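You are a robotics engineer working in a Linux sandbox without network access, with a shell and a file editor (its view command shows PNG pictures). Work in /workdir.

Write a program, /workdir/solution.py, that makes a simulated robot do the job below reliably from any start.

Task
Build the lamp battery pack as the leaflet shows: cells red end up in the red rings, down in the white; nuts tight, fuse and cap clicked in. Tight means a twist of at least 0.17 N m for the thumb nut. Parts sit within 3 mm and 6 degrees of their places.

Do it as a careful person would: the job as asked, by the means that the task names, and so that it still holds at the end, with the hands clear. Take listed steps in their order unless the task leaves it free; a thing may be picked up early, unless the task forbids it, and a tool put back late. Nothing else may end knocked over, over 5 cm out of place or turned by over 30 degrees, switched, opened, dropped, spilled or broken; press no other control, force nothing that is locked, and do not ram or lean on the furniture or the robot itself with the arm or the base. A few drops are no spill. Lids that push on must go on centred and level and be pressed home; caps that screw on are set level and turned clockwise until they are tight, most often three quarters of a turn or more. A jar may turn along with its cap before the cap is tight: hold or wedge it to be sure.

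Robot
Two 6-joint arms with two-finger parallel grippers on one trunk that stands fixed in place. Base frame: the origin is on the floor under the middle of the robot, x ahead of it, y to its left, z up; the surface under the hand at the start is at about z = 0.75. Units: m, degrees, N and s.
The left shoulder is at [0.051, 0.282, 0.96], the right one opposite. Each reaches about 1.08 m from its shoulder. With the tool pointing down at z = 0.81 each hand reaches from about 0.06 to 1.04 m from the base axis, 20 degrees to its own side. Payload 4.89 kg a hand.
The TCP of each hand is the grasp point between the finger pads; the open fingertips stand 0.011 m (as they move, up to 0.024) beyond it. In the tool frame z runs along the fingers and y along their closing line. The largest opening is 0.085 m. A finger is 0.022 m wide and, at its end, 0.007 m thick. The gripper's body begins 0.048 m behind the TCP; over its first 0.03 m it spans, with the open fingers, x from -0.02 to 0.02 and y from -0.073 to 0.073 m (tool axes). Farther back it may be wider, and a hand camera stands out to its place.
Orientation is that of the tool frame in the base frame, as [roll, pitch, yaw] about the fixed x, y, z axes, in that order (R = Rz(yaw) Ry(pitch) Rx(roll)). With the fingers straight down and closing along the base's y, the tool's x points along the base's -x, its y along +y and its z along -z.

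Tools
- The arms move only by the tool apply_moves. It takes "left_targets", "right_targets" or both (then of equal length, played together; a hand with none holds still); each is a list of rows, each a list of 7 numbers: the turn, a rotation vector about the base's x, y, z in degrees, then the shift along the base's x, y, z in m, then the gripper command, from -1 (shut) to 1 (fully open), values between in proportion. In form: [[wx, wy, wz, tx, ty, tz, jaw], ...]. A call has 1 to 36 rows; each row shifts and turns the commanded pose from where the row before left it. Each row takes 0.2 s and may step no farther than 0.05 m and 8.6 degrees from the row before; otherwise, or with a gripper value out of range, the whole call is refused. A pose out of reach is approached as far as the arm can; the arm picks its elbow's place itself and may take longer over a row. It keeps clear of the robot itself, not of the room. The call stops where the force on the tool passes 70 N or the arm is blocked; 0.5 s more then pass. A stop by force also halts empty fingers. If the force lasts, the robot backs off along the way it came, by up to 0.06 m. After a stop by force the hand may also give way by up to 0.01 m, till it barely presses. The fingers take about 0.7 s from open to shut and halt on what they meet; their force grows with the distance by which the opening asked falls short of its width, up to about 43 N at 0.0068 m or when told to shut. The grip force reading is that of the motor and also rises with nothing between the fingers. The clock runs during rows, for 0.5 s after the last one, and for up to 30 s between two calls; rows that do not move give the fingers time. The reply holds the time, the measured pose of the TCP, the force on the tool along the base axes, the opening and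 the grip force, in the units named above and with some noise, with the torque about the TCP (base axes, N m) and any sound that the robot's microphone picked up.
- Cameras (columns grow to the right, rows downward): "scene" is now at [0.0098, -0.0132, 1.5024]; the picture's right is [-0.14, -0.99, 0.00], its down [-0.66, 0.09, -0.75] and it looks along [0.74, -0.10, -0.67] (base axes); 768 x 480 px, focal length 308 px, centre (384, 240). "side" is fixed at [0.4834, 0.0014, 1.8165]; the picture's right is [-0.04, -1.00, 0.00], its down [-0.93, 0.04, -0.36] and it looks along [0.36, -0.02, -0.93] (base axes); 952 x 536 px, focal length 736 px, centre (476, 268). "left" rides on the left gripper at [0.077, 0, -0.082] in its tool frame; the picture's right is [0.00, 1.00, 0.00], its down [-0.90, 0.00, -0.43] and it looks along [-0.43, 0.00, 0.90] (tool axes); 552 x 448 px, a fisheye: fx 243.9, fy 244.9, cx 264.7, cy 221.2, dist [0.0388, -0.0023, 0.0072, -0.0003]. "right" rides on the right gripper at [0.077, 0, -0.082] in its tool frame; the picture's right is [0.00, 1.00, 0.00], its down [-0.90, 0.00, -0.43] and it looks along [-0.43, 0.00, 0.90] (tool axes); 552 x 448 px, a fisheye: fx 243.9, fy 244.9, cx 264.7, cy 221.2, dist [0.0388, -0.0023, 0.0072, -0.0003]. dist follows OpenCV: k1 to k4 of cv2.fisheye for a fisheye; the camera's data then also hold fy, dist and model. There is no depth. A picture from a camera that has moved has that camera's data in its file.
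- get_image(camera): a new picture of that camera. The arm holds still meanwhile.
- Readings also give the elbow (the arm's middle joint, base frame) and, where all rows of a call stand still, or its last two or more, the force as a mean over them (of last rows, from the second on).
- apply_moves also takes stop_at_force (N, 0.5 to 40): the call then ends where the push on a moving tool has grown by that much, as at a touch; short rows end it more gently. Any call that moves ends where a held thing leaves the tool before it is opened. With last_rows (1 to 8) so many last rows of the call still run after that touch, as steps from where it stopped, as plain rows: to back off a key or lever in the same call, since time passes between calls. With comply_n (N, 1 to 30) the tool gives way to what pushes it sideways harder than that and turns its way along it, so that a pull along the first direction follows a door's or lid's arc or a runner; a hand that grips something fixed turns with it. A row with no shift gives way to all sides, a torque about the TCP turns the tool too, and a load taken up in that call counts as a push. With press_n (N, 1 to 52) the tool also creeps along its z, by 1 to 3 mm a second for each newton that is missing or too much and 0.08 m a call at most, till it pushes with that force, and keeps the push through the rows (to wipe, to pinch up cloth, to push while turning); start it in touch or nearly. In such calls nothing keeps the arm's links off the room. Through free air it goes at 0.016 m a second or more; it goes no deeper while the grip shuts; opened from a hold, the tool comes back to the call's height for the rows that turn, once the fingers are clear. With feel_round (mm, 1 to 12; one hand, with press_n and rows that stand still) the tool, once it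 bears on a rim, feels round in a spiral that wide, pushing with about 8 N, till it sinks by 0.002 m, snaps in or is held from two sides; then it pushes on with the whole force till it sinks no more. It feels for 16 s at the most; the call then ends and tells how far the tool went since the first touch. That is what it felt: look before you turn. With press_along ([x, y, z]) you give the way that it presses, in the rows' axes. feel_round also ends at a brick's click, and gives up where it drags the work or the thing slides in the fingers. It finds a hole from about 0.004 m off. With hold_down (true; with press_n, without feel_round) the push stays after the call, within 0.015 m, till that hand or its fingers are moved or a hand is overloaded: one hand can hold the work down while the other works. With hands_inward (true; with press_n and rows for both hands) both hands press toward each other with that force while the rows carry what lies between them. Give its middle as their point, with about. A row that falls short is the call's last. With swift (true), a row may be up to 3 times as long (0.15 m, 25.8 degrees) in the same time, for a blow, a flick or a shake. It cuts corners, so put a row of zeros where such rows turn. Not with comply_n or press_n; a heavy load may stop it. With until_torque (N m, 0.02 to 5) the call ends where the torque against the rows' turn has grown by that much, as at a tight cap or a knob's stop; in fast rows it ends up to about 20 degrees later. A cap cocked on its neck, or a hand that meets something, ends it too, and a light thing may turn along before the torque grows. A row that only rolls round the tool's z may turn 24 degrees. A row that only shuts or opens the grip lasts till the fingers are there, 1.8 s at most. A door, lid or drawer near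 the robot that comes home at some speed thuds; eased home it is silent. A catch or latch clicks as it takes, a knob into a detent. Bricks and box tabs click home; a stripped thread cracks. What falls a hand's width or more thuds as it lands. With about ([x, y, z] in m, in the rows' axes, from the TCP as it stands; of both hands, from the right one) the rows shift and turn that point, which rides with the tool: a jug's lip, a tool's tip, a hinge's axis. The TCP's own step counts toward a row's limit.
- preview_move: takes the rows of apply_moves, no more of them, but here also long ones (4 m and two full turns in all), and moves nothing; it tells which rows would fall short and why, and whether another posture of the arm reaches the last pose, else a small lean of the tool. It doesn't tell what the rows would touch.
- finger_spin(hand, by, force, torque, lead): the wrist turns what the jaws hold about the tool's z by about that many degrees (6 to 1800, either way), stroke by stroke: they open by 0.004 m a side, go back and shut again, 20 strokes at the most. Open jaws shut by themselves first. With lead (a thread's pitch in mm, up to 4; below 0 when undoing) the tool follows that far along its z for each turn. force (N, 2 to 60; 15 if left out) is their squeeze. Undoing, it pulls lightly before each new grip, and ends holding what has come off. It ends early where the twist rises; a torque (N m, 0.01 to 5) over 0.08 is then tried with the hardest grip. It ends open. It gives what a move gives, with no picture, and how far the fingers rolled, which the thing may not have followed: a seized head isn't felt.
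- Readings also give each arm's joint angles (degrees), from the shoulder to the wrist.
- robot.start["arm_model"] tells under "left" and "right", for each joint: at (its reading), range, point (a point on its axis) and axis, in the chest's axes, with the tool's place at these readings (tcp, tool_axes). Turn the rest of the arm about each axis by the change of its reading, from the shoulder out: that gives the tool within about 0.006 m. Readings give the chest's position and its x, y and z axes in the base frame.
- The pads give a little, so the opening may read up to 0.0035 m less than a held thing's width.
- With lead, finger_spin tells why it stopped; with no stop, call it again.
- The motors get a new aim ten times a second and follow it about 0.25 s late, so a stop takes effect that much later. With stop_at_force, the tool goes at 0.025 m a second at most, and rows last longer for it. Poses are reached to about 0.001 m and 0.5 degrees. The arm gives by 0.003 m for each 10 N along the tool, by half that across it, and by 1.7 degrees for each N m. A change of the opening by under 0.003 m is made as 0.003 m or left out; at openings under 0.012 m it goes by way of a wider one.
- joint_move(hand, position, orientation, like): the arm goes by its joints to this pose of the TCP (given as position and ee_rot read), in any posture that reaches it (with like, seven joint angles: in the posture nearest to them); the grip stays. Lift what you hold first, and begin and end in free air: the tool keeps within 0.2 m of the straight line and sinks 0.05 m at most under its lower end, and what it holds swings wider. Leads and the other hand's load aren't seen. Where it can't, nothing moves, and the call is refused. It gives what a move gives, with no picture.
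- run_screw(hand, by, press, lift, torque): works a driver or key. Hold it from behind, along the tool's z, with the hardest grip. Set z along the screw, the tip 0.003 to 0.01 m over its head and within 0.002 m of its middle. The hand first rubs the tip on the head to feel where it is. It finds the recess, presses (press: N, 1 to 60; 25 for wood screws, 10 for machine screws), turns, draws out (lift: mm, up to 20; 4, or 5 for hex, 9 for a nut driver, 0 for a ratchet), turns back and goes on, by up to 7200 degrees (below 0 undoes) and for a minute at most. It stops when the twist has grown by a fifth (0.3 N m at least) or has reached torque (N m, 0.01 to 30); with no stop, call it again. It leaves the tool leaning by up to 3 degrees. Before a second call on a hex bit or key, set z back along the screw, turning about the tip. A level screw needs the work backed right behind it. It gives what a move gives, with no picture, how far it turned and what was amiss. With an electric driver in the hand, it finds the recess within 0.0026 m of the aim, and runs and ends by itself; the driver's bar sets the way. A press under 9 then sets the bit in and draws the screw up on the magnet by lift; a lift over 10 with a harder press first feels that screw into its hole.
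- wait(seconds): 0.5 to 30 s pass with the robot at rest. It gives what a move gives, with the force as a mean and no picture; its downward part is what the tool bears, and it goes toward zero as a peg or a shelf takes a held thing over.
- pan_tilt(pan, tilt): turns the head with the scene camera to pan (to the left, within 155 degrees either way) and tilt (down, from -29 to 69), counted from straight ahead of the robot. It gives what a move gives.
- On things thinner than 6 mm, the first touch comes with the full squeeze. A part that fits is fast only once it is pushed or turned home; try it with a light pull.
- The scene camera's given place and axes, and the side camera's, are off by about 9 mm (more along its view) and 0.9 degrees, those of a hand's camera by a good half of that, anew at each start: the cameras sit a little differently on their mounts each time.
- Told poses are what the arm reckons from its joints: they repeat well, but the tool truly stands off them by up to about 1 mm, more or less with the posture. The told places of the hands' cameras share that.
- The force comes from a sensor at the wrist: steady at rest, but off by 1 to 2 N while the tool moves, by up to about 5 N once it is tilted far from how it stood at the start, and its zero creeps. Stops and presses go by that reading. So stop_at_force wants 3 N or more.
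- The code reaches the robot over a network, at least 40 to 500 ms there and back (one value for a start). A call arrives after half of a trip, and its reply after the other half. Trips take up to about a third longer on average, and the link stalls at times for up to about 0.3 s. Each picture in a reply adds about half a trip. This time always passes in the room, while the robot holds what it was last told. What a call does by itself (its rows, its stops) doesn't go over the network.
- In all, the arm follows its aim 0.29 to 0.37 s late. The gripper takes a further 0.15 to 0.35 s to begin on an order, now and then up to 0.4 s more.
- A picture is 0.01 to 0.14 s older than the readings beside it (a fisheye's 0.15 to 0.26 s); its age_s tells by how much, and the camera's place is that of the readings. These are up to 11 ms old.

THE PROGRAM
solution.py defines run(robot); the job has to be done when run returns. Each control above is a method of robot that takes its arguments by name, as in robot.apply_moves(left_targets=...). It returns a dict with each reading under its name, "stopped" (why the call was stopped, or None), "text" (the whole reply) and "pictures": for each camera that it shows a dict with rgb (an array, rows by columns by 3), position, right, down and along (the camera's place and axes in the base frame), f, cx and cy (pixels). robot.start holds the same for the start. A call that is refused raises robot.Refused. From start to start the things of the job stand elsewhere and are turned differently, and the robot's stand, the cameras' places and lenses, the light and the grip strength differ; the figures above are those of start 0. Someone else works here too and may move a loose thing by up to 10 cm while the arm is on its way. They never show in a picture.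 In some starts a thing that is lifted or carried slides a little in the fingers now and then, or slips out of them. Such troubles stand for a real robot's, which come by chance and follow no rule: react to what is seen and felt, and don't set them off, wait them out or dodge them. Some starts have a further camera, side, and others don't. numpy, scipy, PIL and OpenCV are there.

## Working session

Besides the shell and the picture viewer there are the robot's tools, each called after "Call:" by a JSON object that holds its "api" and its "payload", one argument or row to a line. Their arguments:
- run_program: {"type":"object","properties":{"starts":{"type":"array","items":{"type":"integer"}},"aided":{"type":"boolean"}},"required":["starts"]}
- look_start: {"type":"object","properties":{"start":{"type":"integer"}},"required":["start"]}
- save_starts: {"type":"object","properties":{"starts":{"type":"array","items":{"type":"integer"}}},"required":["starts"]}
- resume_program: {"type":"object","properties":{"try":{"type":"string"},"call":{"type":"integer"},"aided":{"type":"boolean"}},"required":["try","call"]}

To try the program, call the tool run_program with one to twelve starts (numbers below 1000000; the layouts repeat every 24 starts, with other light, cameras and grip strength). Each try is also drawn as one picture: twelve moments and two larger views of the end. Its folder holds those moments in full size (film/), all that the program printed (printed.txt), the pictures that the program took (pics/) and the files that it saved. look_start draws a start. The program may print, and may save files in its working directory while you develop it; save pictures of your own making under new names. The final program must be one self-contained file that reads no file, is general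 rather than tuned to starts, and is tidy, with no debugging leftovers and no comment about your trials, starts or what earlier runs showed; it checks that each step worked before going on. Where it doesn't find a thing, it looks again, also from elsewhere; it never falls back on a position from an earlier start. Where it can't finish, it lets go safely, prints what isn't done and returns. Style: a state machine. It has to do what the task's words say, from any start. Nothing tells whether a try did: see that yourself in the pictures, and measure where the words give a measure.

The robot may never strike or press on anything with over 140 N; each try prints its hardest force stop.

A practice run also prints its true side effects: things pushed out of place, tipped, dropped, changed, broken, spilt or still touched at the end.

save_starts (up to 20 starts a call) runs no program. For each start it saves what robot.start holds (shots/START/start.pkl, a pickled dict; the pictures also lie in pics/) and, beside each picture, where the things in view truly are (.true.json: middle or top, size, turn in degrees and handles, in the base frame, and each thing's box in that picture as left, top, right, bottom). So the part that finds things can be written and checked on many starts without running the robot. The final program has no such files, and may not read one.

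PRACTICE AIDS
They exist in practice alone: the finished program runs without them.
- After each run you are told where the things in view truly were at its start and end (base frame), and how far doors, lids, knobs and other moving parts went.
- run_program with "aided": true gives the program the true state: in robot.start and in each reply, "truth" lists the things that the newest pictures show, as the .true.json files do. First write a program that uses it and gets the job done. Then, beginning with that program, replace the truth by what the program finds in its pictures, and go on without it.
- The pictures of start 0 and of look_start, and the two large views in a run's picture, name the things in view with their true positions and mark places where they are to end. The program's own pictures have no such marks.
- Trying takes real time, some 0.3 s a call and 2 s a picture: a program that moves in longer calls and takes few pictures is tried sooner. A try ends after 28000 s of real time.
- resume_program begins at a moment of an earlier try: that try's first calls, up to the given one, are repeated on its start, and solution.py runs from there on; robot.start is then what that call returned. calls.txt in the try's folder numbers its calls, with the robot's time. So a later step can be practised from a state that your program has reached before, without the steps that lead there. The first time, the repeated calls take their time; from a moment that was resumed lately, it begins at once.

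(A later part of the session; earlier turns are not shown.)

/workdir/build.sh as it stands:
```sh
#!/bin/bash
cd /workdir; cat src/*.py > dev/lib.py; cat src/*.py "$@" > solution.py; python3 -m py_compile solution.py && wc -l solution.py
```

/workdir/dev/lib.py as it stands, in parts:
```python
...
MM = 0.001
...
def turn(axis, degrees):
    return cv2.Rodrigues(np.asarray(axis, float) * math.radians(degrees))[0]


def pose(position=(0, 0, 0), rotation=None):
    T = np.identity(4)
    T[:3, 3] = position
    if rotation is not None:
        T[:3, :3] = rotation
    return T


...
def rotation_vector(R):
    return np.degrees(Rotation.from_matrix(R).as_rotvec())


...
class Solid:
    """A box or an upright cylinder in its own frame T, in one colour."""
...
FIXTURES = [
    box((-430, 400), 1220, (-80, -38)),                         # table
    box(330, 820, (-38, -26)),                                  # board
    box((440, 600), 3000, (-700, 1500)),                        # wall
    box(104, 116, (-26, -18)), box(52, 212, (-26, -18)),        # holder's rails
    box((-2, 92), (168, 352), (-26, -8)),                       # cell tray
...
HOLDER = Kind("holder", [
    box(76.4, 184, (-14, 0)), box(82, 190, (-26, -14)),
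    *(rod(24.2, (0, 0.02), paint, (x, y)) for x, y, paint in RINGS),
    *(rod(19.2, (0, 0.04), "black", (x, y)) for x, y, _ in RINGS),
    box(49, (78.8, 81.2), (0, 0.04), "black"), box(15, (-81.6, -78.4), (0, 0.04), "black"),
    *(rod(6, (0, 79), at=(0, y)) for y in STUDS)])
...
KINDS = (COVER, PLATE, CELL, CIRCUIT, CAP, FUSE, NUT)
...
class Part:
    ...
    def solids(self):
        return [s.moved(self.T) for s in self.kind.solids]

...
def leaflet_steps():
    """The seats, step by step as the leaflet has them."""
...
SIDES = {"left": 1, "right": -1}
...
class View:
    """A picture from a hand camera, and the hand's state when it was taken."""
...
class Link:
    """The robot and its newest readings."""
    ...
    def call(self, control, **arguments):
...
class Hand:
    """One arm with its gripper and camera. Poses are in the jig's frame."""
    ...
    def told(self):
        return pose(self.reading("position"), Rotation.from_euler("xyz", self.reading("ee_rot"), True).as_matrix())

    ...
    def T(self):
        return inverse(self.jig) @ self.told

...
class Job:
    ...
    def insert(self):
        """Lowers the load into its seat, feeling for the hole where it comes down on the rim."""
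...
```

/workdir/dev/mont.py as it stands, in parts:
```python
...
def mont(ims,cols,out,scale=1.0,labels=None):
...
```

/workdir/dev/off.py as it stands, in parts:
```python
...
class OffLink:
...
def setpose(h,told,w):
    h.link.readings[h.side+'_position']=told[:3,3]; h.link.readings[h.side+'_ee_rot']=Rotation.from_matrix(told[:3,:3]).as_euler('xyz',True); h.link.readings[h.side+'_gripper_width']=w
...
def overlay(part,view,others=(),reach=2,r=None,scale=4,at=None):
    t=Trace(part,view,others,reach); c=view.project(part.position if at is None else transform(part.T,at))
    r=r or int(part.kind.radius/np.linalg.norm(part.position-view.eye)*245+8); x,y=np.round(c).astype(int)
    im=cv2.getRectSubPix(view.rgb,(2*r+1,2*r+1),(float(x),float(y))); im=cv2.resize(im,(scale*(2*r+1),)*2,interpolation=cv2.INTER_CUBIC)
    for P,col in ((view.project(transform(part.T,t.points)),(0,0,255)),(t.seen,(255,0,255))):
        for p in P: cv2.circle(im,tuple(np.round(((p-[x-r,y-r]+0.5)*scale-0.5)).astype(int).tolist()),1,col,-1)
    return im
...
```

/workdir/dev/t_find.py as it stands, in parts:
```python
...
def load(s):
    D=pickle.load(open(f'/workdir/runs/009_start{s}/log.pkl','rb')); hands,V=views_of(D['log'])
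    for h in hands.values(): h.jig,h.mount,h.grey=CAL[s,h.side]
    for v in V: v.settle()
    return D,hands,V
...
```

```bash
cd /workdir && sed -i 's/if not re.match(r.(time_s|left_|right_|chest|head|elbow|truth).,l) and l.strip()\]/if not re.match(r"(time_s|left_|right_|chest|head|elbow|truth)",l) and l.strip() and "joints allow" not in l]/' dev/tail.py && grep -n "extra=" dev/tail.py; ls runs/010_start0 | head -20; grep -v "^$" runs/010_start0/dev.log | sed "s/\['[^]]*joints allow[^]]*\]//; s/\[\"[^]]*joints allow[^]]*\]//" | tail -60 | cut -c1-220
```

```text
33:    extra=[l[:150] for l in r['text'].split('\n') if not re.match(r"(time_s|left_|right_|chest|head|elbow|truth)",l) and l.strip() and "joints allow" not in l]
calls.txt
dev.log
film
film.png
pics
printed.txt
s0064.pkl
s0093.pkl
s0125.pkl
s0154.pkl
s0183.pkl
s0212.pkl
s0241.pkl
s0270.pkl
s0299.pkl
solution.py
v0003.pkl
v0005.pkl
v0007.pkl
v0009.pkl
  288 t573 l rows2  [ 19.3 -32.1 117.1] F [1.3 0.3 0.3] w18.4 "]
  289 t574 l rows2  [ 19.3 -31.9 117.1] F [ 1.2  0.2 -0.2] w18.4 "]
  290 t575 l rows2  [ 19.4 -31.3 116.6] F [1.  0.4 0.4] w18.4 "]
  291 t578 l rows12 {'stop_at_force': 5} [ 19.6 -31.3  72.6] F [1.1 0.2 0. ] w18.4 "]
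  292 look
      fit cell met 0.90 [ 22.  -35.8  38.1] moved [ 0.3 -0.  -0.2] [0.5 0.  0. ] err [0.9 0.4 0.1] truetilt 179 yaw -165.0
      fit cell met 0.92 [ 22.1 -36.7  37.6] moved [ 0.4 -0.9 -0.8] [1.3 0.2 0. ] err [ 1.  -0.5 -0.4] truetilt 179 yaw -165.0
      fit cell met 0.94 [ 22.1 -36.2  37.8] moved [-0.   0.6  0.3] [-0.2 -0.2 -0. ] err [ 1.   0.1 -0.2] truetilt 179 yaw -165.0
      fit holder met 0.64 [ 0.5 -0.2 -0.2] moved [ 0.1  0.2 -0.2] [ 0. -0.  0.] err [ 0.5 -0.2  0.3] truetilt 0 yaw -90.0
  293 t580 l rows2  [ 18.7 -31.3  69.6] F [0.7 0.6 0.3] w18.4 "]
  294 t581 l rows2  [ 19.4 -31.1  69.1] F [ 0.9  0.3 -0.2] w18.4 "]
  295 t582 l rows2  [ 19.2 -31.5  70.2] F [ 0.9 -0.1  0.4] w18.4 "]
  296 t586 l rows18 {'stop_at_force': 5} [ 18.7 -31.1  47.2] F [1.2 0.5 1.2] w18.4 ", "stopped in row 18 (left hand): the force on the tool changed by as much as was asked; the commanded pose now lies on the row's line, 
== release at call 296 t586
  297 t588 l rows1  [ 18.7 -31.1  47.2] F [0.9 0.2 0.4] w28.1 "]
  298 t589 l rows5  [ 18.8 -31.1  76.7] F [1.  0.4 0.1] w28.1 "]
== verify at call 298 t589
  299 look
      fit cell met 0.62 [ 21.3 -36.3  13.2] moved [-0.1 -0.1  0.9] [-0.1 -0.4 -0. ] err [ 0.3 -0.   1.2] truetilt 180 yaw -165.0
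== choose at call 299 t589
   PLAN circuit board left [-90.4 201.2   6. ] -> [ 0.5 79.8 15.8] seat cost 0.6 tilts [15, 15] camera 180 hold [-18.2   0.   39.1]
== approach at call 299 t589
  300 t596 l rows16  [-108.7  201.6  100.4] F [-0.2 -0.6  0. ] w14.0 "]
  301 look
  302 t600 l rows18  [-108.3  201.6   90.5] F [-0.1 -0.7  0.5] w14.0 "]
  303 look
      fit circuit board met 0.66 [-89.8 200.8   2.9] moved [ 0.6 -0.4 -3. ] [-0.5  0.2  0.3] err [ 0.2 -0.2 -3.1] truetilt 2 yaw -90.0
      fit circuit board met 0.63 [-89.8 200.7   3.4] moved [ 0.6 -0.5 -2.5] [-0.   0.2  0.2] err [ 0.2 -0.3 -2.6] truetilt 2 yaw -90.0
      fit circuit board met 0.67 [-89.8 200.7   3.2] moved [ 0.  -0.1 -0.2] [ 0.1  0.1 -0. ] err [ 0.2 -0.3 -2.8] truetilt 2 yaw -90.0
== grasp at call 303 t600
  304 t602 l rows2  [-108.4  201.6   87.5] F [-0.7 -0.4  0.3] w14.0 "]
  305 t603 l rows2  [-107.7  200.5   86.4] F [-0.3 -0.6  0.2] w14.0 "]
  306 t604 l rows2  [-107.4  201.2   87.5] F [-0.4 -0.3 -0.1] w14.0 "]
  307 t607 l rows12 {'stop_at_force': 5} [-107.6  201.6   41.7] F [-0.6 -0.4  0.3] w14.0 "]
  308 look
      fit circuit board met 0.47 [-90.3 200.9   2.6] moved [-0.4  0.1 -0.3] [-1.7 -0.2  0.5] err [-0.3 -0.1 -3.4] truetilt 2 yaw -90.0
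      fit circuit board met 0.56 [-89.8 200.8   3.1] moved [0.  0.  0.2] [-0.6  0.1 -0.1] err [ 0.2 -0.2 -2.9] truetilt 2 yaw -90.0
  309 t609 l rows2  [-108.7  201.    42.2] F [ 0.  -0.2  0.1] w14.0 "]
  310 t610 l rows2  [-107.7  201.9   42.3] F [-0.3 -0.2 -0.5] w14.0 "]
  311 t611 l rows2  [-107.7  201.8   42.3] F [-0.7 -0.6 -0.6] w14.0 "]
  312 t612 l rows1  [-108.   201.4   42.1] F [-0.7 -2.3 -0.5] w1.6 "]
  313 t614 l rows6  [-107.3  201.6   77.5] F [ 0.   0.1 -0.6] w1.6 "]
== carry at call 313 t614
  314 look
      fit circuit board met 0.78 [-88.9 201.   38.5] moved [0.2 0.2 0. ] [ 0.1 -0.1 -0.6] err [ 1.1  0.  -2.5] truetilt 1 yaw -90.0
      fit circuit board met 0.80 [-86.1 200.8  40.7] moved [3.  0.  2.2] [ 0.2 -6.2 -0.9] err [ 3.9 -0.2 -0.3] truetilt 1 yaw -90.0
      fit circuit board met 0.98 [-86.5 200.8  41. ] moved [-0.3 -0.1  0.3] [ 0.  -3.7 -0.2] err [ 3.5 -0.2 -0. ] truetilt 1 yaw -90.0
  315 t618 l rows13  [-15.   79.4  85.2] F [ 0.2  0.  -0.8] w1.6 "]
== insert at call 315 t618
  316 look
      fit circuit board met 0.98 [-0.9 79.2 45.7] moved [-0.3 -0.2 -0. ] [-0.2  0.1  0.3] err [ 2.1 -0.8 -0.3] truetilt 10 yaw -89.0
      fit circuit board met 0.92 [-3.5 79.3 44.7] moved [-2.9 -0.1 -1. ] [-0.1  3.1  0.3] err [-0.5 -0.7 -1.3] truetilt 10 yaw -89.0
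      fit circuit board met 0.87 [-4.7 79.2 45.1] moved [-1.2 -0.   0.4] [-0.1 -2.5 -0.1] err [-1.7 -0.8 -0.9] truetilt 10 yaw -89.0
      fit holder met 0.82 [ 0.   0.1 -0.2] moved [-0.5  0.3 -0. ] [ 0.  -0.   0.1] err [0.  0.1 0.3] truetilt 0 yaw -90.0
!! SETBACK the circuit board can't be fitted as it now lies in the fingers
== recover at call 316 t618
== finish at call 316 t618
  317 t626 l rows36  [-320.   546.2  357.4] F [-0.3 -0.5 -0.2] w1.6 "]
  318 t629 l rows10  [-439.5  558.9  291.5] F [ 0.4  0.  -0.1] w1.6 "]
cpu 83.297560653
```

```bash
cd /workdir && grep -v "^$" runs/010_start2/dev.log | sed "s/\['[^]]*joints allow[^]]*\]//; s/\[\"[^]]*joints allow[^]]*\]//" | tail -110 | cut -c1-220; python3 -c "
import json
for t in json.load(open('shots/0/pics/000_side.true.json')) if False else []: print(t)
"; ls shots/0 shots/0/pics
```

```text
      fit cell met 0.59 [ 21.8 -38.5  37.2] moved [-0.  -2.1 -0.4] [-1.3 -0.   0. ] err [-0.2 -1.2  0.2] truetilt 179 yaw 180.0
      fit cell met 0.69 [ 21.8 -39.8  36.3] moved [ 0.1 -1.3 -0.9] [-0.4  0.2 -0. ] err [-0.2 -2.5 -0.7] truetilt 179 yaw 180.0
      fit holder met 0.59 [ 0.9 -0.1 -0.2] moved [-0.2 -0.2 -0.1] [-0.  0. -0.] err [-0.1 -0.1  0.3] truetilt 0 yaw -90.0
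  293 t597 l rows2  [ 21.5 -33.4  71.2] F [-0.1  0.2  0.5] w18.4 "]
  294 t598 l rows2  [ 22.6 -33.2  70.4] F [0.5 0.  0. ] w18.4 "]
  295 t599 l rows2  [ 21.6 -33.7  70.7] F [ 0.4  0.1 -0.1] w18.4 "]
  296 t604 l rows18 {'stop_at_force': 5} [ 21.7 -33.6  48.5] F [-0.6  0.7  3.8] w18.4 "]
== release at call 296 t604
  297 t605 l rows1  [ 21.7 -33.6  48.5] F [0.1 0.5 0.3] w28.0 "]
  298 t607 l rows5  [ 21.8 -33.6  75.3] F [ 0.2  0.2 -0.2] w28.0 "]
== verify at call 298 t607
  299 look
      fit cell met 0.56 [ 21.7 -37.7  10.3] moved [-0.1 -1.5 -1.9] [ 0.8 -0.1  0. ] err [ 0.7 -0.4 -1.7] truetilt 180 yaw 180.0
== choose at call 299 t607
   PLAN circuit board left [-90.2 201.1   6. ] -> [ 1.1 79.9 15.8] seat cost 0.6 tilts [15, 15] camera 180 hold [-18.2   0.   39.1]
== approach at call 299 t607
  300 t614 l rows17  [-108.3  201.8  100.9] F [ 0.3 -0.6  0.8] w14.1 "]
  301 look
  302 t619 l rows18  [-108.6  202.    90.2] F [ 0.4 -0.5  0.9] w14.1 "]
  303 look
      fit circuit board met 0.70 [-91.1 201.    4.4] moved [-0.9 -0.1 -1.6] [-0.7  0.   0.1] err [-1.1  0.  -1.6] truetilt 2 yaw -90.0
      fit circuit board met 0.78 [-90.9 200.5   4.6] moved [-0.7 -0.6 -1.4] [-1.7 -0.5  0. ] err [-0.9 -0.5 -1.4] truetilt 2 yaw -90.0
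      fit circuit board met 0.78 [-90.8 200.5   4.6] moved [ 0. -0. -0.] [ 0.  -0.1 -0.1] err [-0.8 -0.5 -1.4] truetilt 2 yaw -90.0
== grasp at call 303 t619
  304 t620 l rows2  [-109.6  202.4   88.1] F [0.3 0.  1.5] w14.1 "]
  305 t622 l rows2  [-108.6  201.7   88.8] F [ 0.2 -0.5  0.9] w14.1 "]
  306 t623 l rows2  [-110.   202.6   87.9] F [ 0.3 -0.1  1.1] w14.1 "]
  307 t626 l rows12 {'stop_at_force': 5} [-109.   202.5   43.9] F [ 0.4 -0.4  0.7] w14.1 "]
  308 look
      fit circuit board met 0.45 [-91.  200.9   4.5] moved [-0.2  0.4 -0. ] [0.2 0.  0.6] err [-1.  -0.1 -1.5] truetilt 2 yaw -90.0
      fit circuit board met 0.64 [-90.9 200.5   4.4] moved [-0.   0.  -0.1] [ 0.   0.2 -0.1] err [-0.9 -0.5 -1.6] truetilt 2 yaw -90.0
  309 t627 l rows2  [-109.   202.4   42.9] F [ 0.2 -0.3  1.2] w14.1 "]
  310 t628 l rows2  [-108.9  202.3   43.9] F [ 0.9 -0.1  0.9] w14.1 "]
  311 t629 l rows2  [-109.3  201.7   42.9] F [ 0.6 -0.3  1.1] w14.1 "]
  312 t631 l rows1  [-109.2  201.9   42.9] F [1.  0.2 1.1] w1.6 "]
  313 t633 l rows6  [-109.4  201.7   78.3] F [ 1.1 -0.1  0.5] w1.6 "]
== carry at call 313 t633
  314 look
      fit circuit board met 0.90 [-90.5 200.   40. ] moved [ 0.6 -0.2  0.2] [ 0.2 -0.   0.2] err [-0.5 -0.  -1. ] truetilt 2 yaw -91.0
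      fit circuit board met 0.92 [-89.7 200.1  39.9] moved [ 1.4 -0.1  0.1] [-0.   2.3  0.4] err [ 0.3  0.1 -1.1] truetilt 2 yaw -91.0
      fit circuit board met 0.89 [-88.5 200.   39. ] moved [ 1.2 -0.1 -0.9] [ 0.2  5.1 -0.3] err [ 1.5 -0.  -2. ] truetilt 2 yaw -91.0
  315 t636 l rows11  [-17.6  80.5  84.1] F [ 0.2  0.2 -0.1] w1.6 "]
== insert at call 315 t636
  316 look
      fit circuit board met 0.86 [ 1.  79.8 45.7] moved [-0.   0.1 -0. ] [ 0.1 -0.   0.3] err [ 0.   0.8 -1.3] truetilt 1 yaw -91.0
      fit circuit board met 0.88 [ 1.  79.8 46.2] moved [-0.   0.1  0.5] [-0.  -0.2  0.7] err [ 0.   0.8 -0.8] truetilt 1 yaw -91.0
      fit circuit board met 0.88 [ 0.3 79.9 47. ] moved [-0.8  0.1  0.8] [-0.  -1.4  0.4] err [-0.7  0.9 -0. ] truetilt 1 yaw -91.0
      fit holder met 0.88 [ 0.6  0.  -0.7] moved [-0.3  0.1 -0.4] [0.  0.  0.1] err [-0.4  0.  -0.2] truetilt 0 yaw -90.0
  317 t638 l rows2  [-17.6  80.5  84.1] F [0.3 0.3 0.1] w1.6 "]
  318 t639 l rows2  [-17.6  80.3  84.1] F [0.6 0.3 0.5] w1.6 "]
  319 t640 l rows2  [-18.5  80.1  83.1] F [ 0.7 -0.1  1.4] w1.6 "]
  320 t641 l rows4 {'stop_at_force': 5} [-17.8  81.3  71.1] F [ 0.3 -0.6  0.2] w1.6 "]
  321 look
      fit circuit board met 0.97 [ 0.8 80.7 32.7] moved [0.  0.1 0. ] [-0.4 -0.1 -0. ] err [-0.2  0.7 -1.3] truetilt 1 yaw -91.0
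      fit circuit board met 0.96 [-0.1 80.6 33.2] moved [-0.9  0.   0.5] [-0.3 -3.5  0.4] err [-1.1  0.6 -0.8] truetilt 1 yaw -91.0
      fit circuit board met 0.98 [-2.1 80.7 34.6] moved [-2.   0.   1.4] [-0.1 -3.4  0.2] err [-3.1  0.7  0.6] truetilt 1 yaw -91.0
      fit holder met 0.77 [ 1.  -0.1 -0.7] moved [ 0.3 -0.2  0. ] [ 0. -0. -0.] err [-0.  -0.2 -0.2] truetilt 0 yaw -90.0
  322 t643 l rows2  [-17.1  79.9  68.7] F [0.7 0.  1.2] w1.6 "]
  323 t644 l rows2  [-17.2  79.8  68.9] F [ 0.6 -0.2  0.9] w1.6 "]
  324 t645 l rows2  [-17.9  80.6  68.7] F [ 0.3 -0.5  0.5] w1.6 "]
  325 t648 l rows12 {'stop_at_force': 5} [-17.5  80.5  50.4] F [0.5 0.  1. ] w1.6 "]
== release at call 325 t648
  326 t650 l rows1  [-17.5  80.5  50.4] F [ 0.4 -0.3  1.2] w14.1 "]
  327 t652 l rows5  [-17.6  80.5  80.9] F [0.7 0.  0.7] w14.1 "]
== verify at call 327 t652
  328 look
      fit circuit board met 0.57 [ 0.2 79.7 14.6] moved [-0.9 -0.1 -0.7] [ 0.1 -0.5 -0.6] err [-0.8 -0.3  6.6] truetilt 0 yaw -90.0
== choose at call 328 t652
   PLAN fuse right [-147.     6.2  -23. ] -> [  0.8 -80.1   8.8] seat cost 4.9 tilts [60, 30] camera -90 hold [ -0.  -19.9  19.5]
== approach at call 328 t652
  329 t660 l rows36  [-444.   457.8  292. ] F [ 0.1 -0.3  0.1] w14.1 "]
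  330 t669 r rows36  [-164.8   13.7  144.2] F [ 0.3 -1.7  6.6] w28.8 "]
  331 t671 r rows7  [-164.4   13.9   51.7] F [ 0.3 -1.2  6.1] w28.8 "]
  332 look
  333 t676 r rows18  [-164.7   14.1   41.9] F [ 0.1 -1.6  7. ] w28.8 "]
  334 look
      fit fuse met 0.84 [-147.     6.7  -24. ] moved [-0.   0.5 -1.1] [-0.  0.  1.] err [-0.4  0.1 -1. ] truetilt 90 yaw -24.0
      fit fuse met 0.83 [-147.1    6.7  -23.8] moved [-0.1  0.5 -0.9] [-1.   0.6  1.1] err [-0.4  0.1 -0.9] truetilt 90 yaw -24.0
      fit fuse met 0.85 [-147.2    6.7  -23.8] moved [-0.1  0.1  0.1] [-0.7 -0.1 -0.6] err [-0.5  0.1 -0.7] truetilt 90 yaw -24.0
== grasp at call 334 t676
  335 t677 r rows2  [-165.    15.3   40.9] F [ 0.4 -2.4  6.5] w28.8 "]
  336 t678 r rows2  [-164.8   14.    40.9] F [ 1.2 -2.4  5.5] w28.8 "]
  337 t680 r rows2  [-164.8   14.1   40.9] F [ 0.7 -1.7  5.5] w28.8 "]
  338 t683 r rows12 {'stop_at_force': 5} [-165.1   14.4   -4.7] F [ 0.2 -1.5  6.8] w28.8 "]
  339 look
      fit fuse met 0.83 [-146.7    6.9  -24.7] moved [ 0.3  0.3 -0.7] [ 0.3  0.1 -0.5] err [-0.1  0.3 -1.7] truetilt 90 yaw -23.0
      fit fuse met 0.84 [-146.9    6.8  -24.2] moved [ 0.1  0.2 -0.2] [-0.  -0.  -0.3] err [-0.3  0.2 -1.2] truetilt 90 yaw -23.0
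  340 t684 r rows2  [-163.9   14.4   -4.6] F [ 0.6 -0.8  6.6] w28.8 "]
  341 t685 r rows2  [-165.1   15.4   -3.5] F [ 0.1 -1.   6.8] w28.8 "]
  342 t686 r rows2  [-165.3   14.2   -4.7] F [ 0.4 -1.5  7.3] w28.8 "]
  343 t688 r rows1  [-165.3   14.3   -4.3] F [ 1.5 -0.5  8.4] w18.9 "]
  344 t690 r rows6  [-164.5   14.6   29.9] F [-0.1 -1.4  6.1] w18.9 "]
== carry at call 344 t690
  345 look
      fit fuse met 0.87 [-146.4    6.6   10. ] moved [0.  0.1 0. ] [-0.1 -0.2  0.1] err [ 0.3  0.  -1. ] truetilt 90 yaw -87.0
      fit fuse met 0.85 [-146.6    6.7   10.4] moved [-0.2  0.1  0.5] [-1.  -1.7  0.1] err [ 0.   0.1 -0.4] truetilt 90 yaw -87.0
      fit fuse met 0.85 [-146.3    6.6    9.5] moved [ 0.4 -0.2 -0.9] [-0.6 -0.9  0.1] err [ 0.4 -0.  -1.3] truetilt 90 yaw -87.0
  346 t698 r rows36  [  -0.1 -100.2   51.9] F [-1.8 -0.5  1.6] w18.9 "]
== insert at call 346 t698
  347 look
      fit fuse met 0.44 [ -0.1 -80.4  31.7] moved [ 0.1 -0.1 -0.5] [-0.1 -0.1 -0. ] err [-0.1  1.6 -0.3] truetilt 0 yaw -90.0
      fit fuse met 0.44 [ -0.1 -80.5  31.6] moved [ 0.1 -0.3 -0.5] [-8.6 -0.3  0.4] err [-0.1  0.9 -0.3] truetilt 0 yaw -90.0
      fit fuse met 0.59 [  0.2 -83.7  32.7] moved [ 0.3 -3.2  1.1] [-8.3 -0.4  0.6] err [ 0.2 -2.9  0.9] truetilt 0 yaw -90.0
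      fit holder met 0.71 [ 0.9  0.4 -0.4] moved [-0.1  0.6  0.3] [-0.  0.  0.] err [-0.1  0.4  0.1] truetilt 0 yaw -90.0
!! SETBACK the fuse can't be fitted as it now lies in the fingers
== recover at call 347 t698
== finish at call 347 t698
  348 t707 r rows36  [-393.3 -531.8  314.5] F [-0.4 -1.   0.6] w18.9 "]
  349 t709 r rows6  [-439.5 -539.6  293.2] F [-0.4 -0.5  1.1] w18.9 "]
cpu 84.04336757
shots/0:
pics
start.pkl

shots/0/pics:
000_left.json
000_left.png
000_left.true.json
000_right.json
000_right.png
000_right.true.json
000_scene.json
000_scene.png
000_scene.true.json
000_side.json
000_side.png
000_side.true.json
```

```bash
cd /workdir && cat dev/mont.py && cat > dev/vv.py <<'E'
"""vv.py run kindname call...  : overlay of a part as believed at that look"""
from off import *
KN={k.name:k for k in KINDS+(HOLDER,)}
def load(run,n):
    d=pickle.load(open(f'/workdir/runs/{run}/v{n:04d}.pkl','rb')); S=d['snap']; link=OffLink(); H={s:Hand(link,s) for s in SIDES}
    loose=[Part(KN[k],T) for k,T in S['loose']]; seats=[s for st in leaflet_steps() for s in st]
    fitted=[Part(s.kind,T) for s,T in zip(seats,S['seats']) if T is not None]
    for side,jig,mount,grey,asked,ld,grip in S['hands']:
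        h=H[side]; h.jig,h.mount,h.grey,h.grip=jig,mount,grey,grip; h.load=None if ld is None else loose[ld]
    h=H[d['cam']]; setpose(h,d['told'],d['w']); pic=dict(d['pic']); pic['rgb']=cv2.imdecode(pic['rgb'],1); v=View(h,pic)
    v.holder=Part(HOLDER,S['holder']); v.loose,v.fitted,v.truth,v.y0=loose,fitted,d['truth'],S['y0']; v.part=None if S['part'] is None else loose[S['part']]; v.state=S['state']
    v.others=lambda *but: FIXTURES+[Solid(*b) for b in S['backdrop']]+[s for p in [v.holder]+loose+fitted if p not in but for s in p.solids()]
    return v
def pick(v,name):
    if name=='holder': return v.holder
    if v.part is not None and name in v.part.kind.name: return v.part
    c=[p for p in v.fitted[::-1]+v.loose if name in p.kind.name]; return c[0]
if __name__=='__main__':
    run,name=sys.argv[1:3]; ims=[]
    for n in sys.argv[3:]:
        v=load(run,int(n))
        if name=='raw': ims.append(v.rgb); continue
        p=pick(v,name); im=overlay(p,v,v.others(p),r=None,scale=4); im=cv2.resize(im,(500,500),interpolation=cv2.INTER_AREA); ims.append(im)
    rows=[np.hstack(ims[i:i+3]+[np.zeros_like(ims[0])]*(3-len(ims[i:i+3]))*(len(ims)>3)) for i in range(0,len(ims),3)]
    cv2.imwrite('/tmp/vv.png',np.vstack(rows)[...,::-1])
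E
cd dev && python3 vv.py 010_start0 circuit 301 303 308 314 316 && python3 -c "
import json
for t in json.load(open('/workdir/shots/0/pics/000_side.true.json'))['things'] if 0 else []: pass
d=json.load(open('/workdir/shots/0/pics/000_side.true.json'))
for t in (d if isinstance(d,list) else d.get('things',d)): print({k:v for k,v in t.items() if k!='box'})
"
```

```text
import pickle,sys,numpy as np,cv2
def mont(ims,cols,out,scale=1.0,labels=None):
    ims=[cv2.resize(i,None,fx=scale,fy=scale,interpolation=cv2.INTER_CUBIC if scale>1 else cv2.INTER_AREA) if scale!=1 else i.copy() for i in ims]
    H=max(i.shape[0] for i in ims);W=max(i.shape[1] for i in ims)
    M=np.zeros((H*((len(ims)+cols-1)//cols),W*cols,3),np.uint8)
    for k,i in enumerate(ims):
        i=np.ascontiguousarray(i)
        if labels: cv2.putText(i,str(labels[k]),(4,16),0,0.55,(255,255,0),1)
        M[k//cols*H:k//cols*H+i.shape[0],k%cols*W:k%cols*W+i.shape[1]]=i
    cv2.imwrite(out,M[...,::-1])
{'name': 'battery cell', 'centre': [0.901, -0.186, 0.794], 'size': [0.018, 0.018, 0.065], 'yaw': 45.0, 'tilt': 0, 'foot_top_z': [0.762, 0.827]}
{'name': 'battery cell', 'centre': [0.915, 0.175, 0.798], 'size': [0.018, 0.018, 0.065], 'yaw': -90.0, 'tilt': 180, 'foot_top_z': [0.766, 0.831]}
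{'name': 'battery cell', 'centre': [0.984, 0.229, 0.794], 'size': [0.018, 0.018, 0.065], 'yaw': 121.0, 'tilt': 0, 'foot_top_z': [0.762, 0.827]}
{'name': 'battery cell', 'centre': [0.915, 0.275, 0.798], 'size': [0.018, 0.018, 0.065], 'yaw': -90.0, 'tilt': 180, 'foot_top_z': [0.766, 0.831]}
{'name': 'battery cell', 'centre': [0.871, 0.08, 0.794], 'size': [0.018, 0.018, 0.065], 'yaw': -113.0, 'tilt': 0, 'foot_top_z': [0.762, 0.827]}
{'name': 'battery cell', 'centre': [0.855, 0.175, 0.798], 'size': [0.018, 0.018, 0.065], 'yaw': -90.0, 'tilt': 180, 'foot_top_z': [0.766, 0.831]}
{'name': 'battery cell', 'centre': [0.871, 0.345, 0.794], 'size': [0.018, 0.018, 0.065], 'yaw': 72.0, 'tilt': 0, 'foot_top_z': [0.762, 0.827]}
{'name': 'battery cell', 'centre': [0.855, 0.225, 0.798], 'size': [0.018, 0.018, 0.065], 'yaw': -90.0, 'tilt': 180, 'foot_top_z': [0.766, 0.831]}
{'name': 'circuit board', 'centre': [0.75, 0.141, 0.794], 'size': [0.002, 0.048, 0.056], 'yaw': -90.0, 'tilt': 2, 'foot_top_z': [0.766, 0.822]}
{'name': 'contact plate', 'centre': [0.75, -0.28, 0.779], 'size': [0.138, 0.066, 0.015], 'yaw': -90.0, 'tilt': 0, 'foot_top_z': [0.772, 0.787]}
{'name': 'pack cover', 'centre': [0.907, -0.382, 0.81], 'size': [0.19, 0.082, 0.096], 'yaw': -127.0, 'tilt': 0, 'foot_top_z': [0.762, 0.858]}
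{'name': 'plug fuse', 'centre': [0.741, 0.189, 0.765], 'size': [0.006, 0.019, 0.023], 'yaw': -23.0, 'tilt': 90, 'foot_top_z': [0.762, 0.768]}
{'name': 'thumb nut', 'centre': [0.758, -0.097, 0.768], 'size': [0.024, 0.024, 0.013], 'yaw': 17.0, 'tilt': 0, 'foot_top_z': [0.762, 0.775]}
{'name': 'thumb nut', 'centre': [0.783, -0.479, 0.763], 'size': [0.024, 0.024, 0.013], 'yaw': 180.0, 'tilt': 41, 'foot_top_z': [0.75, 0.776]}
{'name': 'socket cap', 'centre': [0.75, 0.3, 0.777], 'size': [0.022, 0.022, 0.018], 'yaw': -90.0, 'tilt': 0, 'foot_top_z': [0.768, 0.786]}
{'name': 'cell holder', 'centre': [0.84, -0.06, 0.814], 'size': [0.19, 0.082, 0.105], 'yaw': -90.0, 'tilt': 0, 'foot_top_z': [0.762, 0.867]}
```

View /tmp/vv.png

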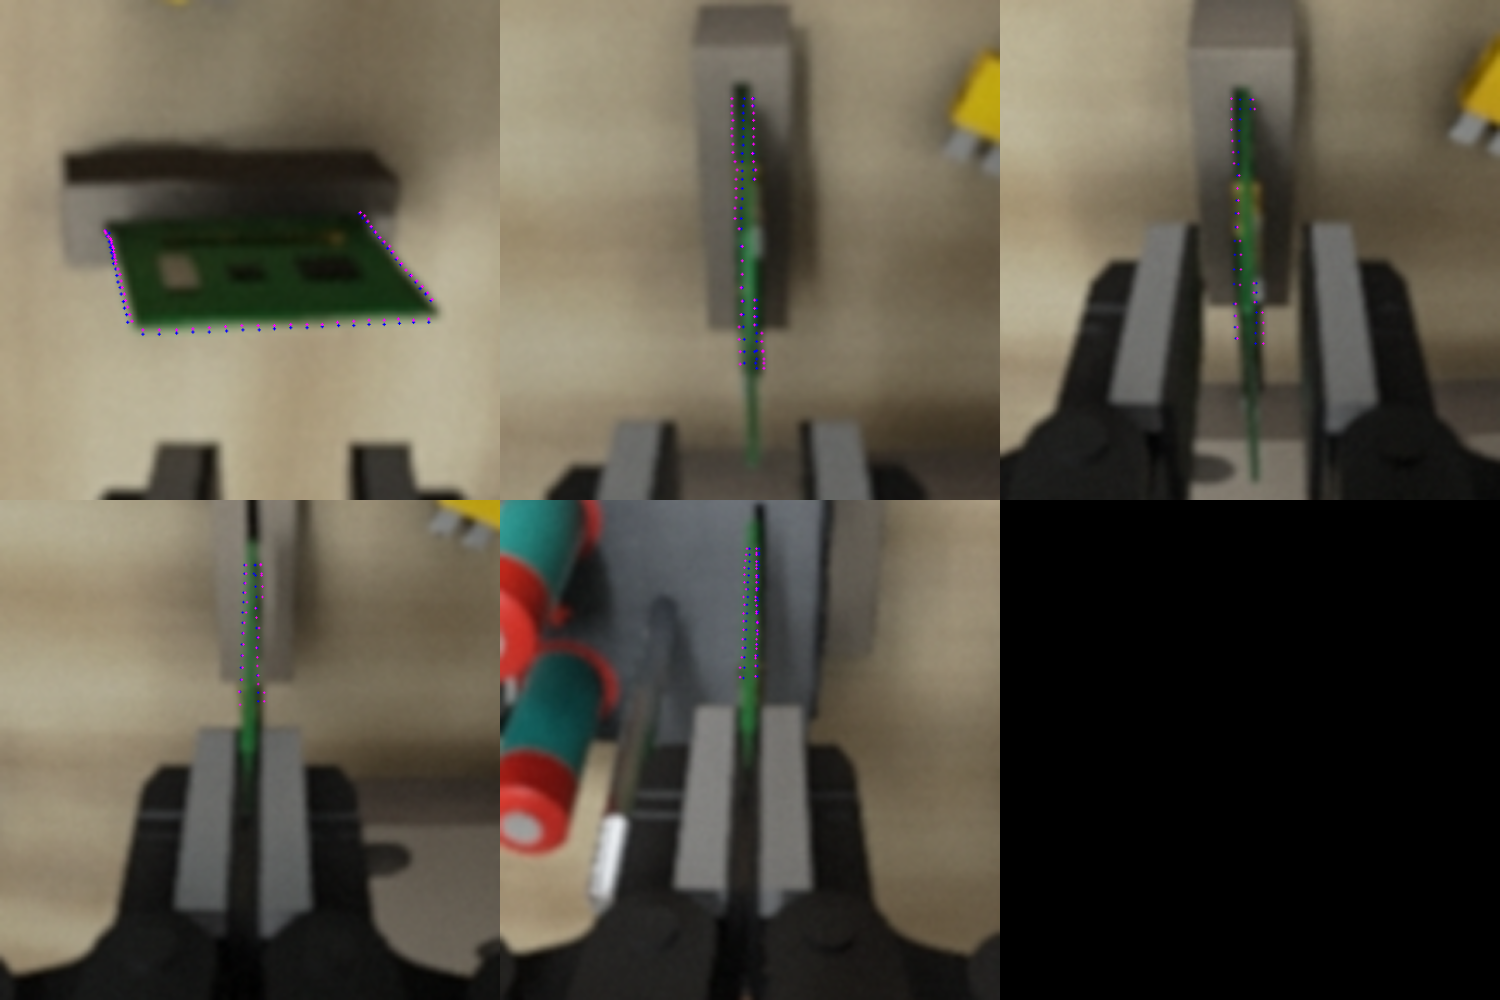

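```bash
cd /workdir/dev && cat > /tmp/a.py <<'E'
import sys; sys.path.insert(0,'/workdir/dev')
from vv import *
ims=[]
for n in (334,339,345,347):
    v=load('010_start2',n); p=v.part
    if v.hand.load is not None: p.T=v.hand.T@v.hand.grip
    im=overlay(p,v,v.others(p),r=55,scale=4); ims.append(im)
ims.append(cv2.resize(v.rgb,im.shape[:2][::-1]))
mont(ims,3,'/tmp/vv.png')
E
python3 /tmp/a.py
```

```text
(no output)
```

View /tmp/vv.png

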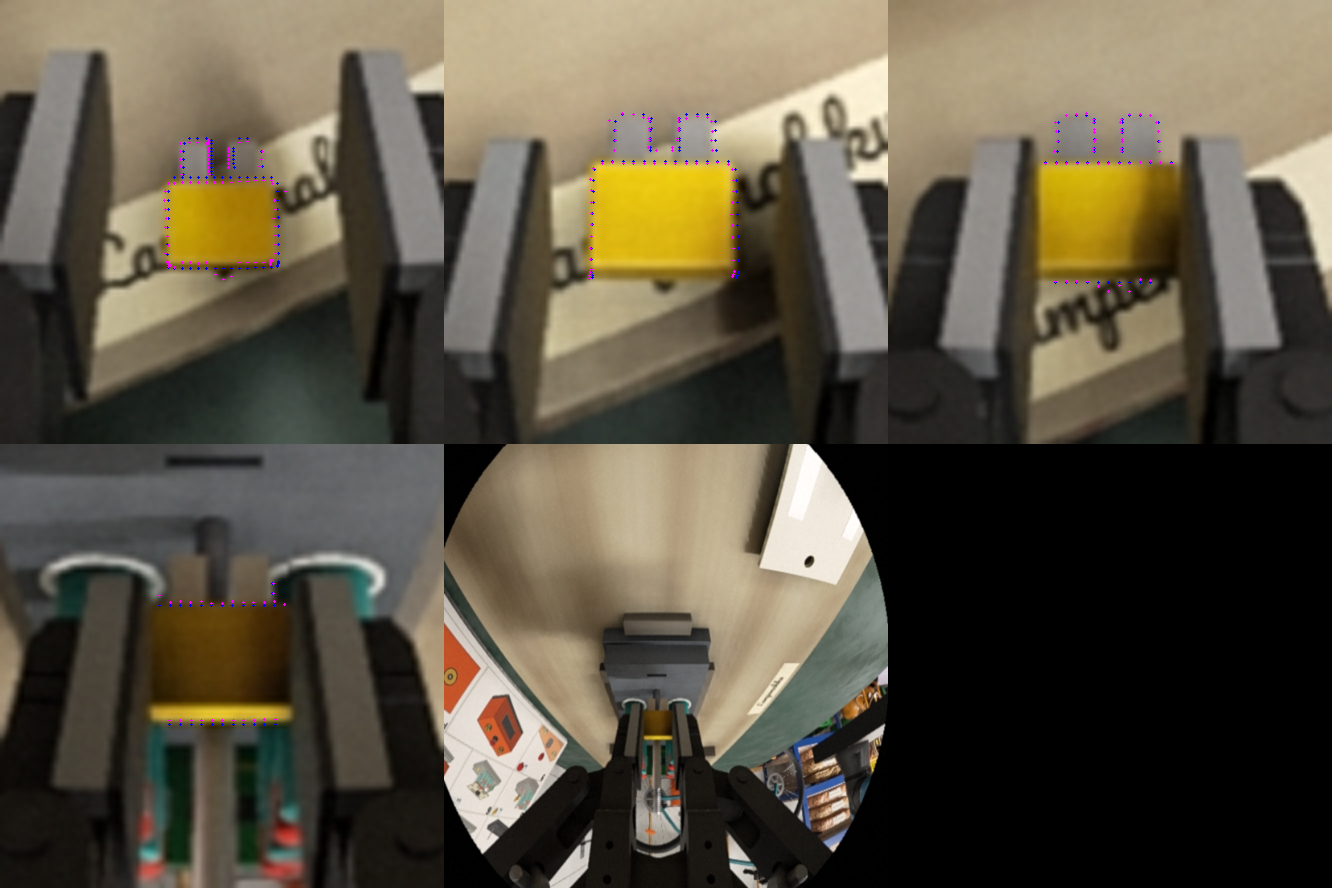

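```bash
cd /workdir && sed -n '304,312p' runs/010_start0/calls.txt | cut -c1-400; ls runs/ runs/008*; sed -n 1,30p dev/e4.py
```

```text
304 602.1 s apply_moves
305 603.2 s apply_moves
306 604.3 s apply_moves
307 607.4 s apply_moves
308 607.5 s get_image
309 608.8 s apply_moves
310 609.9 s apply_moves
311 611.0 s apply_moves
312 612.3 s apply_moves
runs/:
003_start0
004_start0
004_start1
004_start2
005_start2
005_start38
008_start0
008_start1
008_start2
009_start12
009_start15
009_start17
009_start19
009_start21
009_start23
009_start28
009_start3
009_start38
009_start59
009_start72
009_start9
010_start0
010_start2

runs/008_start0:
calls.txt
film
film.png
log.pkl
pics
printed.txt
solution.py

runs/008_start1:
calls.txt
film
film.png
log.pkl
pics
printed.txt
solution.py

runs/008_start2:
calls.txt
film
film.png
log.pkl
pics
printed.txt
solution.py
import pickle
def run(robot):
    link=Link(robot); hands={s:Hand(link,s) for s in SIDES}
    tr=robot.get_image(camera='side')['truth'] if 'side' in robot.start['pictures'] else robot.start['truth']
    y0=[t for t in robot.start['truth'] if t['name']=='contact plate'][0]['centre'][1]+0.22
    log=[]
    def snap(h,tag):
        r=robot.get_image(camera=h.side)
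        log.append(dict(cam=h.side,tag=tag,pic=r['pictures'][h.side],told=h.told,w=h.opening,truth=r.get('truth')))
    solids=[box((-400,600),1400,(-40,82))]
    for h in hands.values(): h.jig=pose((0.84,y0,0.788))
    park=lambda h: inverse(h.jig)@pose((0.4,0.5*h.sign,1.08),tool_rotation(0))
    hands['right'].travel(park(hands['right']),solids,FULL_OPENING)
    for h in hands.values():
        s=h.sign
        h.travel(inverse(h.jig)@pose((0.68,0.1*s,0.98),tool_rotation(0,10)),solids,FULL_OPENING); snap(h,'first')
        for yaw,tilt,d in [(0,0,0.16),(50,0,0.12),(110,0,0.12),(90,-30,0.14),(-45,25,0.14),(-80,0,0.12),(-150,0,0.12)]:
            T=h.viewpoint(np.zeros(3),yaw*s,tilt,d,solids)
            if T is None: print('none',h.side,yaw,tilt); continue
            h.travel(T,solids); snap(h,'cal')
        for x,y,yaw,tilt in [(-0.2,0.12,-40,0),(-0.2,0.4,40,0),(0.02,0.5,60,10),(0.2,0.4,10,30),(0.06,0.26,0,10),(0.2,0.12,-20,35)]:
            T=h.viewpoint(np.array([x,y*s,-0.026]),yaw*s,tilt,0.2,solids)
            if T is None: print('none',h.side,x,y); continue
            h.travel(T,solids); snap(h,'survey')
        h.travel(park(h),solids)
    pickle.dump(dict(log=log,y0=y0,truth=tr),open('log.pkl','wb'))
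```

```bash
cd /workdir && cat > dev/e5.py <<'E'
def run(robot):
    np.set_printoptions(precision=2,suppress=True,linewidth=200)
    link=Link(robot); h=Hand(link,'left'); h.jig=pose()
    f=open('out.txt','w')
    C=h.told
    def mv(rows,tag,**o):
        nonlocal C
        R=[list(r)+[1.0] for r in rows]
        for r in rows: C=pose(C[:3,3]+r[3:6],turn(np.array(r[:3],float),1)@C[:3,:3])
        rep=link.call('apply_moves',left_targets=[[float(x) for x in r] for r in R],**o)
        print(tag,'t',round(rep['time_s'],1),'err',(h.told[:3,3]-C[:3,3])*1e3,rotation_vector(h.told[:3,:3]@C[:3,:3].T),file=f,flush=True)
        return rep
    Z=[0]*6
    d=(np.array([0.82,0.0,0.98])-C[:3,3])/10
    r=mv([[0,0,0,*d]]*10+[Z],'go')
    print(r['text'],[k for k in r],file=f)
    for i in range(3): mv([Z]*2,'rest')
    for ax in (3,4):
        for s in (0.3,0.3,0.3,0.3,-0.3,-0.3,-0.3,-0.3,1,1,-1,-1,3,-3):
            row=list(Z); row[ax]=s*MM; mv([row,Z],f'ax{ax} {s}')
    for k in range(3):
        for i in range(3): mv([[0,0,0,0,0,-2*MM]]*5,'down',stop_at_force=5)
        mv([[0,0,0,0,0,10*MM]]*3+[Z],'up')
    for k in range(2):
        for i in range(3): mv([[0,0,0,0,0,-2*MM]]*5+[Z]*3,'down rest')
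        mv([[0,0,0,0,0,10*MM]]*3+[Z],'up')
E
./build.sh dev/e5.py
```

```text
1693 solution.py
```

Call:
{"api": "run_program", "payload": {
  "starts": [0,2],
  "aided": true
}}

```text
start 0: the program ran to its end; ended at 74 s after 52 calls; force stops 0; side effects: none; picture: runs/011_start0/film.png
truly, at the start (base frame, m): battery cell middle [0.901, -0.186, 0.794], turned 45.0 degrees; battery cell middle [0.915, 0.175, 0.798], turned -90.0 degrees; battery cell middle [0.984, 0.229, 0.794], turned 121.0 degrees; battery cell middle [0.915, 0.275, 0.798], turned -90.0 degrees; battery cell middle [0.871, 0.08, 0.794], turned -113.0 degrees; battery cell middle [0.855, 0.175, 0.798], turned -90.0 degrees; battery cell middle [0.871, 0.345, 0.794], turned 72.0 degrees; battery cell middle [0.855, 0.225, 0.798], turned -90.0 degrees; circuit board middle [0.75, 0.141, 0.794], turned -90.0 degrees; contact plate middle [0.75, -0.28, 0.779], turned -90.0 degrees; pack cover middle [0.907, -0.382, 0.81], turned -127.0 degrees; plug fuse middle [0.741, 0.189, 0.765], turned -23.0 degrees; thumb nut middle [0.758, -0.097, 0.768], turned 17.0 degrees; thumb nut middle [0.783, -0.479, 0.763], turned 180.0 degrees; socket cap middle [0.75, 0.3, 0.777], turned -90.0 degrees; cell holder middle [0.84, -0.06, 0.814], turned -90.0 degrees
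truly, at the end (base frame, m): battery cell middle [0.901, -0.186, 0.794], turned 45.0 degrees; battery cell middle [0.915, 0.175, 0.798], turned -90.0 degrees; battery cell middle [0.984, 0.229, 0.794], turned 121.0 degrees; battery cell middle [0.915, 0.275, 0.798], turned -90.0 degrees; battery cell middle [0.871, 0.08, 0.794], turned -113.0 degrees; battery cell middle [0.855, 0.175, 0.798], turned -90.0 degrees; battery cell middle [0.871, 0.345, 0.794], turned 72.0 degrees; battery cell middle [0.855, 0.225, 0.798], turned -90.0 degrees; circuit board middle [0.75, 0.141, 0.794], turned -90.0 degrees; contact plate middle [0.75, -0.28, 0.779], turned -90.0 degrees; pack cover middle [0.907, -0.382, 0.81], turned -127.0 degrees; plug fuse middle [0.741, 0.189, 0.765], turned -23.0 degrees; thumb nut middle [0.758, -0.097, 0.768], turned 17.0 degrees; thumb nut middle [0.783, -0.479, 0.763], turned 180.0 degrees; socket cap middle [0.75, 0.3, 0.777], turned -90.0 degrees; cell holder middle [0.84, -0.06, 0.814], turned -90.0 degrees

start 2: the program ran to its end; ended at 75 s after 52 calls; force stops 0; side effects: none; picture: runs/011_start2/film.png
truly, at the start (base frame, m): battery cell middle [0.955, 0.063, 0.794], turned 77.0 degrees; battery cell middle [0.915, 0.275, 0.798], turned -90.0 degrees; battery cell middle [1.002, 0.303, 0.794], turned -126.0 degrees; battery cell middle [0.915, 0.375, 0.798], turned -90.0 degrees; battery cell middle [0.892, 0.199, 0.794], turned -114.0 degrees; battery cell middle [0.855, 0.275, 0.798], turned -90.0 degrees; battery cell middle [0.806, 0.446, 0.794], turned 90.0 degrees; battery cell middle [0.855, 0.325, 0.798], turned -90.0 degrees; circuit board middle [0.75, 0.241, 0.794], turned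 -90.0 degrees; contact plate middle [0.75, -0.18, 0.779], turned -90.0 degrees; pack cover middle [0.971, -0.273, 0.81], turned 163.0 degrees; plug fuse middle [0.697, 0.045, 0.765], turned -23.0 degrees; thumb nut middle [0.752, -0.347, 0.768], turned 94.0 degrees; thumb nut middle [0.825, -0.211, 0.768], turned -24.0 degrees; socket cap middle [0.75, 0.4, 0.777], turned -90.0 degrees
truly, at the end (base frame, m): battery cell middle [0.955, 0.063, 0.794], turned 77.0 degrees; battery cell middle [0.915, 0.275, 0.798], turned -90.0 degrees; battery cell middle [1.002, 0.303, 0.794], turned -126.0 degrees; battery cell middle [0.915, 0.375, 0.798], turned -90.0 degrees; battery cell middle [0.892, 0.199, 0.794], turned -114.0 degrees; battery cell middle [0.855, 0.275, 0.798], turned -90.0 degrees; battery cell middle [0.806, 0.446, 0.794], turned 90.0 degrees; battery cell middle [0.855, 0.325, 0.798], turned -90.0 degrees; circuit board middle [0.75, 0.241, 0.794], turned -90.0 degrees; contact plate middle [0.75, -0.18, 0.779], turned -90.0 degrees; pack cover middle [0.971, -0.273, 0.81], turned 163.0 degrees; plug fuse middle [0.697, 0.045, 0.765], turned -23.0 degrees; thumb nut middle [0.752, -0.347, 0.768], turned 94.0 degrees; thumb nut middle [0.825, -0.211, 0.768], turned -24.0 degrees; socket cap middle [0.75, 0.4, 0.777], turned -90.0 degrees; cell holder middle [0.84, 0.04, 0.814], turned -90.0 degrees
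```

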